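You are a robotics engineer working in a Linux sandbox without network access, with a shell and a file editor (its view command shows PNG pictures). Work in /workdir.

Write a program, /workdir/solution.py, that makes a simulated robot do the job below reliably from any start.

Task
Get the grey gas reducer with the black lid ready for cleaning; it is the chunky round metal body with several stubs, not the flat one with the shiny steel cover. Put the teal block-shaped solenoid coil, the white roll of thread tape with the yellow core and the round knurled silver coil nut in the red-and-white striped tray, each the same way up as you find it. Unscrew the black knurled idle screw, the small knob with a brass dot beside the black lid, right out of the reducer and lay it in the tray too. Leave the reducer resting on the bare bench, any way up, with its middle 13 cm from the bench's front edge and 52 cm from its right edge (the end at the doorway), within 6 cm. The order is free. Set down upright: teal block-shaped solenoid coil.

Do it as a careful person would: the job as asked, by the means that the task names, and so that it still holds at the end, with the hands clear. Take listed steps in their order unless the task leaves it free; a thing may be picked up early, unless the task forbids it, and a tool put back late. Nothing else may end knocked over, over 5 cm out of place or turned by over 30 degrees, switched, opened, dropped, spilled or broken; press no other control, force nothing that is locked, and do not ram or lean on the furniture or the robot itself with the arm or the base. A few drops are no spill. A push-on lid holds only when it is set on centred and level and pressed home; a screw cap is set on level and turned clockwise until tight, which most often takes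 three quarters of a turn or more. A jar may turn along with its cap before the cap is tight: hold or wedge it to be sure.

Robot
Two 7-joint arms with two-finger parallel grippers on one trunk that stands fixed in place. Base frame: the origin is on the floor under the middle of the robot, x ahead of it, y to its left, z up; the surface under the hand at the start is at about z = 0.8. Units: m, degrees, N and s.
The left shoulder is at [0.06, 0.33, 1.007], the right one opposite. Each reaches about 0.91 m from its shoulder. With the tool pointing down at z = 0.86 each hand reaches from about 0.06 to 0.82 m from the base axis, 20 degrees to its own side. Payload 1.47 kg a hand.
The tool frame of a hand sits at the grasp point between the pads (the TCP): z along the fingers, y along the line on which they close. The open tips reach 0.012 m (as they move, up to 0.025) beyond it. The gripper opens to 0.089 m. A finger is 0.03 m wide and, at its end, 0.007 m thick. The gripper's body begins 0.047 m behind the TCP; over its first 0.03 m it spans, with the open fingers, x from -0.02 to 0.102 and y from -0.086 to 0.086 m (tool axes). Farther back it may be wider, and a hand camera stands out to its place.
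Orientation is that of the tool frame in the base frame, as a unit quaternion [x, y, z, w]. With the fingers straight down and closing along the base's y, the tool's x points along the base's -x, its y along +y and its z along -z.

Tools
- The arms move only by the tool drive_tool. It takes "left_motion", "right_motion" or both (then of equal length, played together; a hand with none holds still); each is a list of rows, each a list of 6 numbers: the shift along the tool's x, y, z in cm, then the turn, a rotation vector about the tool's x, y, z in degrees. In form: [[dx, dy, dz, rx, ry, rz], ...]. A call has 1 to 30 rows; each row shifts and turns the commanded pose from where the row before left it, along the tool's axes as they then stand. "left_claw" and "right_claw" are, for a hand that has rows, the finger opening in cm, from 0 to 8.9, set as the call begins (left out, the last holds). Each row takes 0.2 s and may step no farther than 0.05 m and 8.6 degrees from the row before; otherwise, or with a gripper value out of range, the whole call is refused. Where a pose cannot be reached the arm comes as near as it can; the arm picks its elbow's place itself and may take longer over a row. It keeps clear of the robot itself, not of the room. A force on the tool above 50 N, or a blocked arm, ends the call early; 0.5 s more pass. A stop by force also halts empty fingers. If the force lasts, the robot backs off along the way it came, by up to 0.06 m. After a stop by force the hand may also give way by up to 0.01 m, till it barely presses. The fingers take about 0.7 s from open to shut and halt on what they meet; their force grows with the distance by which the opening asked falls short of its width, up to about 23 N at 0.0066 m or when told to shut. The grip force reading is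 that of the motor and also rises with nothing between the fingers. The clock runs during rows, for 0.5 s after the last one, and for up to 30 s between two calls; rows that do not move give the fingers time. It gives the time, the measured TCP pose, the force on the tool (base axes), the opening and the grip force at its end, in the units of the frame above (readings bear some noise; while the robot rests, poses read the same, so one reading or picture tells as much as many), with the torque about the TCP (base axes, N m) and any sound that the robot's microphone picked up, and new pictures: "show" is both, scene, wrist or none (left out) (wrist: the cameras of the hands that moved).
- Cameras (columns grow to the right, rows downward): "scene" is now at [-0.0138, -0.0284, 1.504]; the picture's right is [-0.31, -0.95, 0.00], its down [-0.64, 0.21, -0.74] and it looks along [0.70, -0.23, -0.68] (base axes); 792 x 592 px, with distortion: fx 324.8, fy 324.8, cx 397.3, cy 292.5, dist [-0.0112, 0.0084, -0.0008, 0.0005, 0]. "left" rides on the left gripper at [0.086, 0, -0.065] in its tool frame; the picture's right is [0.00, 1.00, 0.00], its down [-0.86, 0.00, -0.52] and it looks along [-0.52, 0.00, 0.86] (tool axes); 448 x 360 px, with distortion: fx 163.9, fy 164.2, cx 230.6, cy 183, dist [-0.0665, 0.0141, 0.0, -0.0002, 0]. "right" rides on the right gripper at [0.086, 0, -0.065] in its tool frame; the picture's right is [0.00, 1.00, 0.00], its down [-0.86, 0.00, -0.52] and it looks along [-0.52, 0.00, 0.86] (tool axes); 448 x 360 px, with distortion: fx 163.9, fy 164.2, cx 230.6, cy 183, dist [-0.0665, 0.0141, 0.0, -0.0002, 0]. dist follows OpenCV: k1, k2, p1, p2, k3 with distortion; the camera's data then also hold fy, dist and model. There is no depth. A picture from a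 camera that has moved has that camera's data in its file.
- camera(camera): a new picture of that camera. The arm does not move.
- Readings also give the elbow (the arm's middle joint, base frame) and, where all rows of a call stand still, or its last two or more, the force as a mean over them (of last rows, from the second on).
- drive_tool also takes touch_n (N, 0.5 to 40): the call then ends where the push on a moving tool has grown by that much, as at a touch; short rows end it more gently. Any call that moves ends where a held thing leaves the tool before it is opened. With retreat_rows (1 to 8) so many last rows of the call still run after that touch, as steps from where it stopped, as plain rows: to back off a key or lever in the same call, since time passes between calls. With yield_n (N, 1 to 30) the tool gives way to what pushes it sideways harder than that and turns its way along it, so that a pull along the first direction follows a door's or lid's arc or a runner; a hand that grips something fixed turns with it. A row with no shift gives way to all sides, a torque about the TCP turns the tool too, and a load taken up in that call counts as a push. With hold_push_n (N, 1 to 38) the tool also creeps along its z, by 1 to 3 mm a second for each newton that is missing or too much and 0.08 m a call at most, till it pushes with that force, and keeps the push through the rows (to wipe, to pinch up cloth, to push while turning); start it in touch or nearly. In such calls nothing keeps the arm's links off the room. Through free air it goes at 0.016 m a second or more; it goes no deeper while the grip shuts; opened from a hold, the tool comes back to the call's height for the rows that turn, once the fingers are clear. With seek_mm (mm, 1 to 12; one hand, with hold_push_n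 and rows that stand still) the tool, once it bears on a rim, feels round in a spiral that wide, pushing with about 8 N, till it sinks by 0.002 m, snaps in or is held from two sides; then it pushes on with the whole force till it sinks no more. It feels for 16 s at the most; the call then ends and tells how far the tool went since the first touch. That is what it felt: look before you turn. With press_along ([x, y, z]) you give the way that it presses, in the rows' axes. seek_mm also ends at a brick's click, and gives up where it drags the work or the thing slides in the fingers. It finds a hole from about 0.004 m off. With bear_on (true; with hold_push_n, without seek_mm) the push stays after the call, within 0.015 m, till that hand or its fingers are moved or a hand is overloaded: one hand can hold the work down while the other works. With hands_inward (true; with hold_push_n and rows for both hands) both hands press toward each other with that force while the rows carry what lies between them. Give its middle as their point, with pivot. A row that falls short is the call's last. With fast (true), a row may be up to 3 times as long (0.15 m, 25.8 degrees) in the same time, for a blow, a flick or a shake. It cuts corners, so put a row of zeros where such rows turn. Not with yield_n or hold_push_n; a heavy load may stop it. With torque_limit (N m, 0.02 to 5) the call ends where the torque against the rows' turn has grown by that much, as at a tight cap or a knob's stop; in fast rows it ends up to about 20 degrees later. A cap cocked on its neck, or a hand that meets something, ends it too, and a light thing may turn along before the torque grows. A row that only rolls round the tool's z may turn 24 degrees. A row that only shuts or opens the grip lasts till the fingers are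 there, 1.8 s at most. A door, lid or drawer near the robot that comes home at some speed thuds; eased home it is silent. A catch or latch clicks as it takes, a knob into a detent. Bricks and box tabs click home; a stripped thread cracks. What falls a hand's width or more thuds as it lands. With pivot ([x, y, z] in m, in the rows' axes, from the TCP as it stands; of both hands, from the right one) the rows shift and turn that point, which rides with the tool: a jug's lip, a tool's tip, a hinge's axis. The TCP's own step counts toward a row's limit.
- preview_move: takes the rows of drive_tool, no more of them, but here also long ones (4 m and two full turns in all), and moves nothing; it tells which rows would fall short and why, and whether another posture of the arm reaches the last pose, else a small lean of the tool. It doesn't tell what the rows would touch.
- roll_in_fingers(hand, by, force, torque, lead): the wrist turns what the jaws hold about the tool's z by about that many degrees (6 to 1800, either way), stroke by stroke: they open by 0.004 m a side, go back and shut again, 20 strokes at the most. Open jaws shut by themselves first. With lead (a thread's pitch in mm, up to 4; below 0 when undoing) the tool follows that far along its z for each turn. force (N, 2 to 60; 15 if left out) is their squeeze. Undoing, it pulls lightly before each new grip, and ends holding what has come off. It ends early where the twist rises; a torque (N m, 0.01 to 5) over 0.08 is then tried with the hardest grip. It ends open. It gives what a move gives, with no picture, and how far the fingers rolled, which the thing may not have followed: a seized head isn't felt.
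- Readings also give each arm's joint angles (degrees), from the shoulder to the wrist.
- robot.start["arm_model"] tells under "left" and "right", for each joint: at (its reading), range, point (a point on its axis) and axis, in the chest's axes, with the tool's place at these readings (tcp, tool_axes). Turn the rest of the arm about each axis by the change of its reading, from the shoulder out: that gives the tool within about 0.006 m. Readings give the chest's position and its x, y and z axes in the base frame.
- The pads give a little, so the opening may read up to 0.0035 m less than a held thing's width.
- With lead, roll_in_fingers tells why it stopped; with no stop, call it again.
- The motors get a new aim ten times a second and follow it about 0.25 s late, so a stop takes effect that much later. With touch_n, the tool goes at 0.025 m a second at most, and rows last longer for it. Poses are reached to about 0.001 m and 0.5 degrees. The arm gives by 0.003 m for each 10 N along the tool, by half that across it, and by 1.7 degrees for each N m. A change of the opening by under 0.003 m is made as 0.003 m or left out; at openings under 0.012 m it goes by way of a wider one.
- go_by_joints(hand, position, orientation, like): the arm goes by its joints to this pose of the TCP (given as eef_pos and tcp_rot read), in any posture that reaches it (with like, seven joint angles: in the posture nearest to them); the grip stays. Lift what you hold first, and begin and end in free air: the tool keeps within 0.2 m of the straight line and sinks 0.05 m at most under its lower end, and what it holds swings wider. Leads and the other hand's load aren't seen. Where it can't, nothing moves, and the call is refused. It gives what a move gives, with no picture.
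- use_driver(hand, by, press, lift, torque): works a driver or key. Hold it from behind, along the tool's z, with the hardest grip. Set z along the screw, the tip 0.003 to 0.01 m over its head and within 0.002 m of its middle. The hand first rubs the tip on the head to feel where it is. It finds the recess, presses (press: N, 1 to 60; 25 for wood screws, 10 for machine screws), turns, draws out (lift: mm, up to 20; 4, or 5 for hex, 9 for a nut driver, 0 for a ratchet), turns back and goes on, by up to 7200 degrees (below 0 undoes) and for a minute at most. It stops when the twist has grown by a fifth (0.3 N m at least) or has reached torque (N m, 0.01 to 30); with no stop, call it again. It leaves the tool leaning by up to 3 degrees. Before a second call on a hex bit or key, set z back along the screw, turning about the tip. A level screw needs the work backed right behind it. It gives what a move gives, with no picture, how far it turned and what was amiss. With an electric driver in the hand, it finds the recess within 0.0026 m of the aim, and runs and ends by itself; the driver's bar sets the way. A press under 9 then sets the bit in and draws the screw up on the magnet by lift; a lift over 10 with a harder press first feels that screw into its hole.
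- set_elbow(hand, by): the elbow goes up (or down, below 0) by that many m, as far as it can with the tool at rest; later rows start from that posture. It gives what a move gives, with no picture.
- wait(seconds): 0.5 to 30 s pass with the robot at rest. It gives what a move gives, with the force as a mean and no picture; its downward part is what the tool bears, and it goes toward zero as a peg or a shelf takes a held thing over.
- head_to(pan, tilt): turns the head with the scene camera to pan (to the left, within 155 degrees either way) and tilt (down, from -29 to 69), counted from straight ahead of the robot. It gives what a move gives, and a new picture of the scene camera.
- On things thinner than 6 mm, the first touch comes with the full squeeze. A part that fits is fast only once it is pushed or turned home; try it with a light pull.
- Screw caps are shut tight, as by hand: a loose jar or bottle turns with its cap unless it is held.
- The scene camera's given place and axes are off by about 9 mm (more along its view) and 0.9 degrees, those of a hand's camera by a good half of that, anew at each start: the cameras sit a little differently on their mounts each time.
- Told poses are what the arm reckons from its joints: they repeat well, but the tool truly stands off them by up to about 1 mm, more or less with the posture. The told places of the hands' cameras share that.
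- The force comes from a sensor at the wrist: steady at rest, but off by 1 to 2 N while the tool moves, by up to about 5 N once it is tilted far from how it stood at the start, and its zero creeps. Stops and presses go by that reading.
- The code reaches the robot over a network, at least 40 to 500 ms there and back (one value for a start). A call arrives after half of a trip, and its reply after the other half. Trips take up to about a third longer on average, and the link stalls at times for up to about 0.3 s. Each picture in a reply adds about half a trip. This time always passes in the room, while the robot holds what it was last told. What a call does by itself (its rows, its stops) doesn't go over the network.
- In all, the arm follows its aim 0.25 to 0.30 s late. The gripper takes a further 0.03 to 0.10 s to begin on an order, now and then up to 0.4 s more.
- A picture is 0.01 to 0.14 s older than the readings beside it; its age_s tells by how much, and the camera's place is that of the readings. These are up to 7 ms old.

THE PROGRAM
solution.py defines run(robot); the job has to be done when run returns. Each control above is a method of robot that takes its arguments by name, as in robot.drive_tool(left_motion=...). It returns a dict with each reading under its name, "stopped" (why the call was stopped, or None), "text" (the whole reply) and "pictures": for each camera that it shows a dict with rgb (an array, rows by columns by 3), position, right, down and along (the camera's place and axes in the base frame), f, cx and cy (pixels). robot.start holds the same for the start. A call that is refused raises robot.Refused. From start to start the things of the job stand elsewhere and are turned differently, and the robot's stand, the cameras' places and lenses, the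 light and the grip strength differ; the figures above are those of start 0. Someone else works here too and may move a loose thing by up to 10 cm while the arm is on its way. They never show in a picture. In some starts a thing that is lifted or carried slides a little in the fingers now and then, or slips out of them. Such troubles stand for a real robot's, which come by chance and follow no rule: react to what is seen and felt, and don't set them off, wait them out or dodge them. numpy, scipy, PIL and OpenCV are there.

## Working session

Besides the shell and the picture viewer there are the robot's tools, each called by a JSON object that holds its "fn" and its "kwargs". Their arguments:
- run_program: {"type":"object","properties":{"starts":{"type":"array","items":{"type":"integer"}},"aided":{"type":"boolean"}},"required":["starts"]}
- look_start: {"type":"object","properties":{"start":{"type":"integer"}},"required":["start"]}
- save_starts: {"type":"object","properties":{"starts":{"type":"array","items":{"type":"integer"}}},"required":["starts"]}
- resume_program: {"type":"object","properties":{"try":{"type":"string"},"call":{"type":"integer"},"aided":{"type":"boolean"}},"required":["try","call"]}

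Start 0 reads:
time_s: 0.0
left_eef_pos: [0.3438, 0.1876, 1.1719]
left_tcp_rot: [0.0, 1.0, 0.0, 0.0]
left_force: [0.0, 0.0, 0.0]
left_torque: [0.0, 0.0, 0.0]
left_opening: 0.0887
left_grip_force: 0.1
left_joint angles: [59.9, -30.0, -21.5, 108.2, -10.7, 99.9, -140.8]
left_elbow: [0.024, 0.4301, 1.2848]
right_eef_pos: [0.3643, -0.1422, 1.1965]
right_tcp_rot: [0.0, 1.0, 0.001, 0.0]
right_force: [0.0, 0.0, 0.0]
right_torque: [0.0, 0.0, 0.0]
right_opening: 0.0887
right_grip_force: 0.0
right_joint angles: [65.0, -20.3, -24.2, 96.8, -8.3, 101.6, -139.6]
right_elbow: [0.0549, -0.3909, 1.298]
chest position: [-0.0001, -0.0, 1.0071]
chest axes: [[1.0, -0.0002, 0.0], [0.0002, 1.0, 0.0], [0.0, 0.0, 1.0]]
head pan, tilt: [-17.9, 42.5]
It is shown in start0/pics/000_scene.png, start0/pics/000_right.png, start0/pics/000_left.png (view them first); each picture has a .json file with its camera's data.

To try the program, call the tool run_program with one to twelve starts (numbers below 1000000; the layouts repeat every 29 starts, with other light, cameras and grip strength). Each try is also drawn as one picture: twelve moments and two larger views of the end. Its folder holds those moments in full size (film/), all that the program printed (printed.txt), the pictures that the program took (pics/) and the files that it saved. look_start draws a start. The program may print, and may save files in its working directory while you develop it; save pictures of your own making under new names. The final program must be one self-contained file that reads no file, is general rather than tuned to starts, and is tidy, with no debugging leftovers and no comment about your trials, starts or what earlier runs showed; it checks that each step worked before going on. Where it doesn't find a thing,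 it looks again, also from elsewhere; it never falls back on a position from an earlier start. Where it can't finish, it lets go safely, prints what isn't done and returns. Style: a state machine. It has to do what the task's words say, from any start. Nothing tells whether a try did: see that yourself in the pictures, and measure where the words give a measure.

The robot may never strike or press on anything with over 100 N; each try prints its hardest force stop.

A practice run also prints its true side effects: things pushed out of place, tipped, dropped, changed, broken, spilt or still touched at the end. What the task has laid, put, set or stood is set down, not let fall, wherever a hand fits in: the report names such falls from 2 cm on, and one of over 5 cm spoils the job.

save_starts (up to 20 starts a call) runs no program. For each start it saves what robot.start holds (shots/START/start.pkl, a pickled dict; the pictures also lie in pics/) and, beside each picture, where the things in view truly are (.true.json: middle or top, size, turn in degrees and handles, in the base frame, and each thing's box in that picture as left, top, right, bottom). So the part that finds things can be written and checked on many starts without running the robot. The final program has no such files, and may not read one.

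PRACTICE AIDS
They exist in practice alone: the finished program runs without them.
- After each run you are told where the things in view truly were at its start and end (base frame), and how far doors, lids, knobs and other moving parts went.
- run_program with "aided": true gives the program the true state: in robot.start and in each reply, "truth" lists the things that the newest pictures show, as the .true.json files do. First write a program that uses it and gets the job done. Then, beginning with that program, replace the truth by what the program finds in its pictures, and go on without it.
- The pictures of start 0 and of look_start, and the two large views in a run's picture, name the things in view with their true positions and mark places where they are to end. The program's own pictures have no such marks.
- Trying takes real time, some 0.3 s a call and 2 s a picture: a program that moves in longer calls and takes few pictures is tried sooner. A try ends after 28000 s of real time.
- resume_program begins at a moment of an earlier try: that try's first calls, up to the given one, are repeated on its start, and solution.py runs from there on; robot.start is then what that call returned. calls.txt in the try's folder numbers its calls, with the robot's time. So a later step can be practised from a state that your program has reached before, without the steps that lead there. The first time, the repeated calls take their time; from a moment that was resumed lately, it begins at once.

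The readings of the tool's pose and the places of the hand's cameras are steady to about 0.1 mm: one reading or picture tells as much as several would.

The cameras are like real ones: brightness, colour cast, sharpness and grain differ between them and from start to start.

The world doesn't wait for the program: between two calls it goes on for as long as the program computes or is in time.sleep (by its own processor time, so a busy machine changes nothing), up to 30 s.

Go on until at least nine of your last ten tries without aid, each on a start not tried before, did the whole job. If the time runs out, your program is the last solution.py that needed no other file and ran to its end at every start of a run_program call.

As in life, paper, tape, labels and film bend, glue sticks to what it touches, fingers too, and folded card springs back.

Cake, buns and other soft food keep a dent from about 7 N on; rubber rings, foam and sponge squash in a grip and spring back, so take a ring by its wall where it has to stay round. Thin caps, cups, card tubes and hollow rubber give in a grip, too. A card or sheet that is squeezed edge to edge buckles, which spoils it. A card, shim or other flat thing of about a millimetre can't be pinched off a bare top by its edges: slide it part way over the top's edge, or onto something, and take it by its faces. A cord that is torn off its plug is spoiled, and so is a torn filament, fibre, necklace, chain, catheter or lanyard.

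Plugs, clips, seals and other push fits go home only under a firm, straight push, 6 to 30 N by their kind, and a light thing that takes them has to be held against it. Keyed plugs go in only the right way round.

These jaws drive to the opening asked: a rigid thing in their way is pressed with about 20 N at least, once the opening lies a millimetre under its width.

```bash
cd /workdir; ls -laR . | head -50; cat start0/pics/*.json
```

```text
.:
total 16
drwxr-xr-x  4 agent agent 4096 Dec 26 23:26 .
drwxr-xr-x 22 root  root  4096 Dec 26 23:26 ..
drwxr-xr-x  2 agent agent 4096 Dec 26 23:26 pics
drwxr-xr-x  3 agent agent 4096 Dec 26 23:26 start0

./pics:
total 8
drwxr-xr-x 2 agent agent 4096 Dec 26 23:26 .
drwxr-xr-x 4 agent agent 4096 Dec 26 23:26 ..

./start0:
total 12
drwxr-xr-x 3 agent agent 4096 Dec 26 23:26 .
drwxr-xr-x 4 agent agent 4096 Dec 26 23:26 ..
drwxr-xr-x 2 agent agent 4096 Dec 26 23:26 pics

./start0/pics:
total 1044
drwxr-xr-x 2 agent agent   4096 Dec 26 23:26 .
drwxr-xr-x 3 agent agent   4096 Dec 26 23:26 ..
-rw-r--r-- 1 agent agent    273 Jan  1  1970 000_left.json
-rw-r--r-- 1 agent agent 213428 Jan  1  1970 000_left.png
-rw-r--r-- 1 agent agent    270 Jan  1  1970 000_right.json
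-rw-r--r-- 1 agent agent 232436 Jan  1  1970 000_right.png
-rw-r--r-- 1 agent agent    277 Jan  1  1970 000_scene.json
-rw-r--r-- 1 agent agent 593988 Jan  1  1970 000_scene.png
{"position": [0.2573, 0.1876, 1.2374], "right": [0.0004, 1.0, -0.0001], "down": [0.8555, -0.0003, 0.5178], "along": [0.5178, -0.0003, -0.8555], "f": 163.9, "cx": 230.6, "cy": 183.0, "fy": 164.2, "dist": [-0.0665, 0.0141, 0.0, -0.0002, 0], "model": "radial", "age_s": 0.054}{"position": [0.2788, -0.142, 1.2604], "right": [-0.0001, 1.0, 0.0017], "down": [0.855, -0.0008, 0.5186], "along": [0.5186, 0.0015, -0.855], "f": 163.9, "cx": 230.6, "cy": 183.0, "fy": 164.2, "dist": [-0.0665, 0.0141, 0.0, -0.0002, 0], "model": "radial", "age_s": 0.025}{"position": [-0.0138, -0.0284, 1.504], "right": [-0.307, -0.9517, 0.0], "down": [-0.643, 0.2074, -0.7372], "along": [0.7016, -0.2263, -0.6757], "f": 324.8, "cx": 397.3, "cy": 292.5, "fy": 324.8, "dist": [-0.0112, 0.0084, -0.0008, 0.0005, 0], "model": "radial", "age_s": 0.042}
```

View /workdir/start0/pics/000_scene.png

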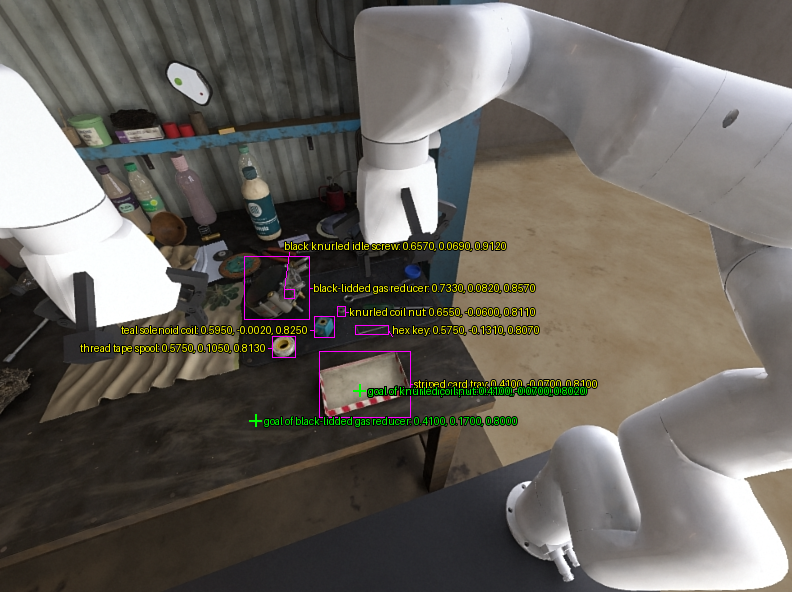

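View /workdir/start0/pics/000_right.png

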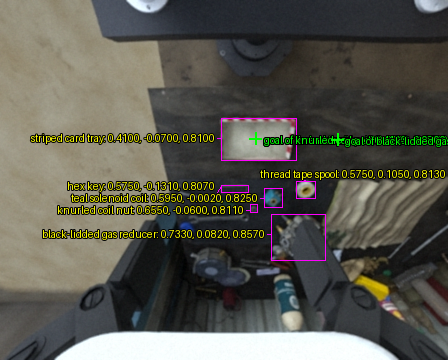

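View /workdir/start0/pics/000_left.png

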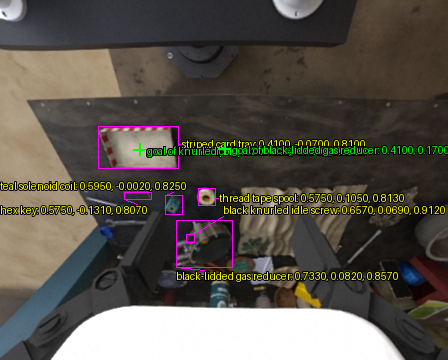

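{"fn": "save_starts", "kwargs": {"starts": [0,1,2,3,4,5,6,7,8,9,10,11,12,13,14,15,16,17,18,19]}}

```text
shots/0: start.pkl, pics/000_scene.true.json, pics/000_right.true.json, pics/000_left.true.json
shots/1: start.pkl, pics/000_scene.true.json, pics/000_right.true.json, pics/000_left.true.json
shots/2: start.pkl, pics/000_scene.true.json, pics/000_right.true.json, pics/000_left.true.json
shots/3: start.pkl, pics/000_scene.true.json, pics/000_right.true.json, pics/000_left.true.json
shots/4: start.pkl, pics/000_scene.true.json, pics/000_right.true.json, pics/000_left.true.json
shots/5: start.pkl, pics/000_scene.true.json, pics/000_right.true.json, pics/000_left.true.json
shots/6: start.pkl, pics/000_scene.true.json, pics/000_right.true.json, pics/000_left.true.json
shots/7: start.pkl, pics/000_scene.true.json, pics/000_right.true.json, pics/000_left.true.json
shots/8: start.pkl, pics/000_scene.true.json, pics/000_right.true.json, pics/000_left.true.json
shots/9: start.pkl, pics/000_scene.true.json, pics/000_right.true.json, pics/000_left.true.json
shots/10: start.pkl, pics/000_scene.true.json, pics/000_right.true.json, pics/000_left.true.json
shots/11: start.pkl, pics/000_scene.true.json, pics/000_right.true.json, pics/000_left.true.json
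shots/12: start.pkl, pics/000_scene.true.json, pics/000_right.true.json, pics/000_left.true.json
shots/13: start.pkl, pics/000_scene.true.json, pics/000_right.true.json, pics/000_left.true.json
shots/14: start.pkl, pics/000_scene.true.json, pics/000_right.true.json, pics/000_left.true.json
shots/15: start.pkl, pics/000_scene.true.json, pics/000_right.true.json, pics/000_left.true.json
shots/16: start.pkl, pics/000_scene.true.json, pics/000_right.true.json, pics/000_left.true.json
shots/17: start.pkl, pics/000_scene.true.json, pics/000_right.true.json, pics/000_left.true.json
shots/18: start.pkl, pics/000_scene.true.json, pics/000_right.true.json, pics/000_left.true.json
shots/19: start.pkl, pics/000_scene.true.json, pics/000_right.true.json, pics/000_left.true.json
```

```bash
cd /workdir; ls -R shots | head -40; nproc; free -g; python3 -c "import cv2, scipy, numpy, sys; print(cv2.__version__, scipy.__version__, numpy.__version__, sys.version)"; pip list 2>/dev/null
```

```text
shots:
0
1
10
11
12
13
14
15
16
17
18
19
2
3
4
5
6
7
8
9

shots/0:
pics
start.pkl

shots/0/pics:
000_left.json
000_left.png
000_left.true.json
000_right.json
000_right.png
000_right.true.json
000_scene.json
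000_scene.png
000_scene.true.json

shots/1:
pics
start.pkl
2
               total        used        free      shared  buff/cache   available
Mem:               3           0           3           0           0           3
Swap:              0           0           0
4.12.0 1.16.1 2.3.5 3.13.15 (main, Aug  5 2026, 12:25:43) [GCC 15.3.0]
```

{"fn": "save_starts", "kwargs": {"starts": [20,21,22,23,24,25,26,27,28,29,30,31,32,33,34,35,36,37,38,39]}}

```text
shots/20: start.pkl, pics/000_scene.true.json, pics/000_right.true.json, pics/000_left.true.json
shots/21: start.pkl, pics/000_scene.true.json, pics/000_right.true.json, pics/000_left.true.json
shots/22: start.pkl, pics/000_scene.true.json, pics/000_right.true.json, pics/000_left.true.json
shots/23: start.pkl, pics/000_scene.true.json, pics/000_right.true.json, pics/000_left.true.json
shots/24: start.pkl, pics/000_scene.true.json, pics/000_right.true.json, pics/000_left.true.json
shots/25: start.pkl, pics/000_scene.true.json, pics/000_right.true.json, pics/000_left.true.json
shots/26: start.pkl, pics/000_scene.true.json, pics/000_right.true.json, pics/000_left.true.json
shots/27: start.pkl, pics/000_scene.true.json, pics/000_right.true.json, pics/000_left.true.json
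shots/28: start.pkl, pics/000_scene.true.json, pics/000_right.true.json, pics/000_left.true.json
shots/29: start.pkl, pics/000_scene.true.json, pics/000_right.true.json, pics/000_left.true.json
shots/30: start.pkl, pics/000_scene.true.json, pics/000_right.true.json, pics/000_left.true.json
shots/31: start.pkl, pics/000_scene.true.json, pics/000_right.true.json, pics/000_left.true.json
shots/32: start.pkl, pics/000_scene.true.json, pics/000_right.true.json, pics/000_left.true.json
shots/33: start.pkl, pics/000_scene.true.json, pics/000_right.true.json, pics/000_left.true.json
shots/34: start.pkl, pics/000_scene.true.json, pics/000_right.true.json, pics/000_left.true.json
shots/35: start.pkl, pics/000_scene.true.json, pics/000_right.true.json, pics/000_left.true.json
shots/36: start.pkl, pics/000_scene.true.json, pics/000_right.true.json, pics/000_left.true.json
shots/37: start.pkl, pics/000_scene.true.json, pics/000_right.true.json, pics/000_left.true.json
shots/38: start.pkl, pics/000_scene.true.json, pics/000_right.true.json, pics/000_left.true.json
shots/39: start.pkl, pics/000_scene.true.json, pics/000_right.true.json, pics/000_left.true.json
```

```bash
cd /workdir; cat shots/0/pics/000_scene.true.json; echo; python3 -c "
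import pickle
d=pickle.load(open('shots/0/start.pkl','rb'))
for k,v in d.items():
    if k=='pictures':
        for c,p in v.items(): print(c,{a:(b if a!='rgb' else b.shape) for a,b in p.items()})
    else: print(k,':',v)
"
```

```text
{"time_s": 0.0, "things": [{"name": "teal solenoid coil", "centre": [0.595, -0.002, 0.825], "size": [0.036, 0.051, 0.04], "yaw": -125.0, "tilt": 0, "foot_top_z": [0.805, 0.844], "box": [314, 316, 334, 337]}, {"name": "striped card tray", "top": [0.41, -0.07, 0.802], "size": [0.17, 0.09], "yaw": -90.0}, {"name": "thread tape spool", "centre": [0.575, 0.105, 0.813], "size": [0.056, 0.053, 0.016], "yaw": -152.0, "tilt": 0, "foot_top_z": [0.805, 0.821], "box": [272, 336, 295, 357]}, {"name": "knurled coil nut", "centre": [0.655, -0.06, 0.811], "size": [0.022, 0.019, 0.013], "yaw": -90.0, "tilt": 0, "foot_top_z": [0.805, 0.818], "box": [337, 306, 345, 316]}, {"name": "black-lidded gas reducer", "centre": [0.733, 0.082, 0.857], "size": [0.171, 0.127, 0.188], "yaw": 168.0, "tilt": 61, "foot_top_z": [0.756, 0.959], "box": [244, 256, 309, 319]}, {"name": "bench front strip", "top": [0.41, 0.28, 0.8], "size": [1.16, 0.25], "yaw": -90.0}, {"name": "striped card tray", "centre": [0.41, -0.07, 0.81], "size": [0.188, 0.108, 0.021], "yaw": -90.0, "tilt": 0, "foot_top_z": [0.8, 0.821], "box": [319, 351, 410, 417]}, {"name": "black knurled idle screw", "centre": [0.657, 0.069, 0.912], "size": [0.019, 0.018, 0.032], "yaw": 168.0, "tilt": 61, "foot_top_z": [0.896, 0.928], "box": [284, 289, 294, 298]}, {"name": "hex key", "centre": [0.575, -0.131, 0.807], "size": [0.087, 0.028, 0.004], "yaw": -88.0, "tilt": 0, "foot_top_z": [0.805, 0.809], "box": [355, 325, 388, 334]}]}
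stopped : None
text : time_s: 0.0
left_eef_pos: [0.3438, 0.1876, 1.1719]
left_tcp_rot: [0.0, 1.0, 0.0, 0.0]
left_force: [0.0, 0.0, 0.0]
left_torque: [0.0, 0.0, 0.0]
left_opening: 0.0887
left_grip_force: 0.1
left_joint angles: [59.9, -30.0, -21.5, 108.2, -10.7, 99.9, -140.8]
left_elbow: [0.024, 0.4301, 1.2848]
right_eef_pos: [0.3643, -0.1422, 1.1965]
right_tcp_rot: [0.0, 1.0, 0.001, 0.0]
right_force: [0.0, 0.0, 0.0]
right_torque: [0.0, 0.0, 0.0]
right_opening: 0.0887
right_grip_force: 0.0
right_joint angles: [65.0, -20.3, -24.2, 96.8, -8.3, 101.6, -139.6]
right_elbow: [0.0549, -0.3909, 1.298]
chest position: [-0.0001, -0.0, 1.0071]
chest axes: [[1.0, -0.0002, 0.0], [0.0002, 1.0, 0.0], [0.0, 0.0, 1.0]]
head pan, tilt: [-17.9, 42.5]
time_s : 0.0
left_eef_pos : [0.3438, 0.1876, 1.1719]
left_tcp_rot : [0.0, 1.0, 0.0, 0.0]
left_force : [0.0, 0.0, 0.0]
left_torque : [0.0, 0.0, 0.0]
left_opening : 0.0887
left_grip_force : 0.1
left_joint angles : [59.9, -30.0, -21.5, 108.2, -10.7, 99.9, -140.8]
left_elbow : [0.024, 0.4301, 1.2848]
right_eef_pos : [0.3643, -0.1422, 1.1965]
right_tcp_rot : [0.0, 1.0, 0.001, 0.0]
right_force : [0.0, 0.0, 0.0]
right_torque : [0.0, 0.0, 0.0]
right_opening : 0.0887
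right_grip_force : 0.0
right_joint angles : [65.0, -20.3, -24.2, 96.8, -8.3, 101.6, -139.6]
right_elbow : [0.0549, -0.3909, 1.298]
chest position : [-0.0001, -0.0, 1.0071]
chest axes : [[1.0, -0.0002, 0.0], [0.0002, 1.0, 0.0], [0.0, 0.0, 1.0]]
head pan, tilt : [-17.9, 42.5]
scene {'position': array([-0.0138, -0.0284,  1.504 ]), 'right': array([-0.307 , -0.9517,  0.    ]), 'down': array([-0.643 ,  0.2074, -0.7372]), 'along': array([ 0.7016, -0.2263, -0.6757]), 'f': 324.8, 'cx': 397.3, 'cy': 292.5, 'fy': 324.8, 'dist': array([-0.0112,  0.0084, -0.0008,  0.0005,  0.    ]), 'model': 'radial', 'age_s': 0.042, 'rgb': (592, 792, 3)}
right {'position': array([ 0.2788, -0.142 ,  1.2604]), 'right': array([-1.0e-04,  1.0e+00,  1.7e-03]), 'down': array([ 8.550e-01, -8.000e-04,  5.186e-01]), 'along': array([ 0.5186,  0.0015, -0.855 ]), 'f': 163.9, 'cx': 230.6, 'cy': 183.0, 'fy': 164.2, 'dist': array([-0.0665,  0.0141,  0.    , -0.0002,  0.    ]), 'model': 'radial', 'age_s': 0.025, 'rgb': (360, 448, 3)}
left {'position': array([0.2573, 0.1876, 1.2374]), 'right': array([ 4.e-04,  1.e+00, -1.e-04]), 'down': array([ 8.555e-01, -3.000e-04,  5.178e-01]), 'along': array([ 5.178e-01, -3.000e-04, -8.555e-01]), 'f': 163.9, 'cx': 230.6, 'cy': 183.0, 'fy': 164.2, 'dist': array([-0.0665,  0.0141,  0.    , -0.0002,  0.    ]), 'model': 'radial', 'age_s': 0.054, 'rgb': (360, 448, 3)}
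arm_model : {'left': {'at': [59.87, -29.97, -21.46, 108.21, -10.7, 99.86, -140.8], 'range': [[-175.0, 175.0], [-116.0, 118.0], [-175.0, 175.0], [-3.0, 181.0], [-175.0, 175.0], [-95.0, 178.0], [-175.0, 175.0]], 'point': [[0.06, 0.33, 0.0], [0.06, 0.33, 0.0], [-0.0135, 0.4566, 0.2538], [0.0244, 0.4296, 0.2782], [0.2849, 0.2356, 0.4118], [0.2849, 0.2356, 0.4118], [0.3437, 0.1876, 0.3148]], 'axis': [[0.0, 0.0, -1.0], [0.8649, 0.502, 0.0], [0.2507, -0.432, -0.8663], [0.6458, 0.7413, -0.1827], [-0.7634, 0.6229, -0.1709], [0.6322, 0.7748, 0.0002], [0.0001, -0.0004, 1.0]], 'slides': [False, False, False, False, False, False, False], 'tcp': [0.3437, 0.1877, 0.165], 'tool_axes': [[-1.0, 0.0002, 0.0001], [0.0002, 1.0, 0.0004], [-0.0001, 0.0004, -1.0]]}, 'right': {'at': [64.95, -20.31, -24.21, 96.84, -8.29, 101.58, -139.64], 'range': [[-175.0, 175.0], [-116.0, 118.0], [-175.0, 175.0], [-3.0, 181.0], [-175.0, 175.0], [-95.0, 178.0], [-175.0, 175.0]], 'point': [[0.06, -0.33, 0.0], [0.06, -0.33, 0.0], [0.0169, -0.4221, 0.2748], [0.0555, -0.3906, 0.2914], [0.3064, -0.1919, 0.4359], [0.3064, -0.1919, 0.4359], [0.3644, -0.1425, 0.3391]], 'axis': [[0.0, 0.0, 1.0], [-0.906, 0.4234, 0.0], [-0.147, -0.3145, 0.9378], [-0.6634, 0.7346, 0.1424], [0.7459, 0.6344, 0.2027], [-0.6481, 0.7616, 0.0012], [0.0007, 0.0022, -1.0]], 'slides': [False, False, False, False, False, False, False], 'tcp': [0.3645, -0.1421, 0.1893], 'tool_axes': [[-1.0, -0.0007, -0.0007], [-0.0007, 1.0, 0.0022], [0.0007, 0.0022, -1.0]]}}
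```

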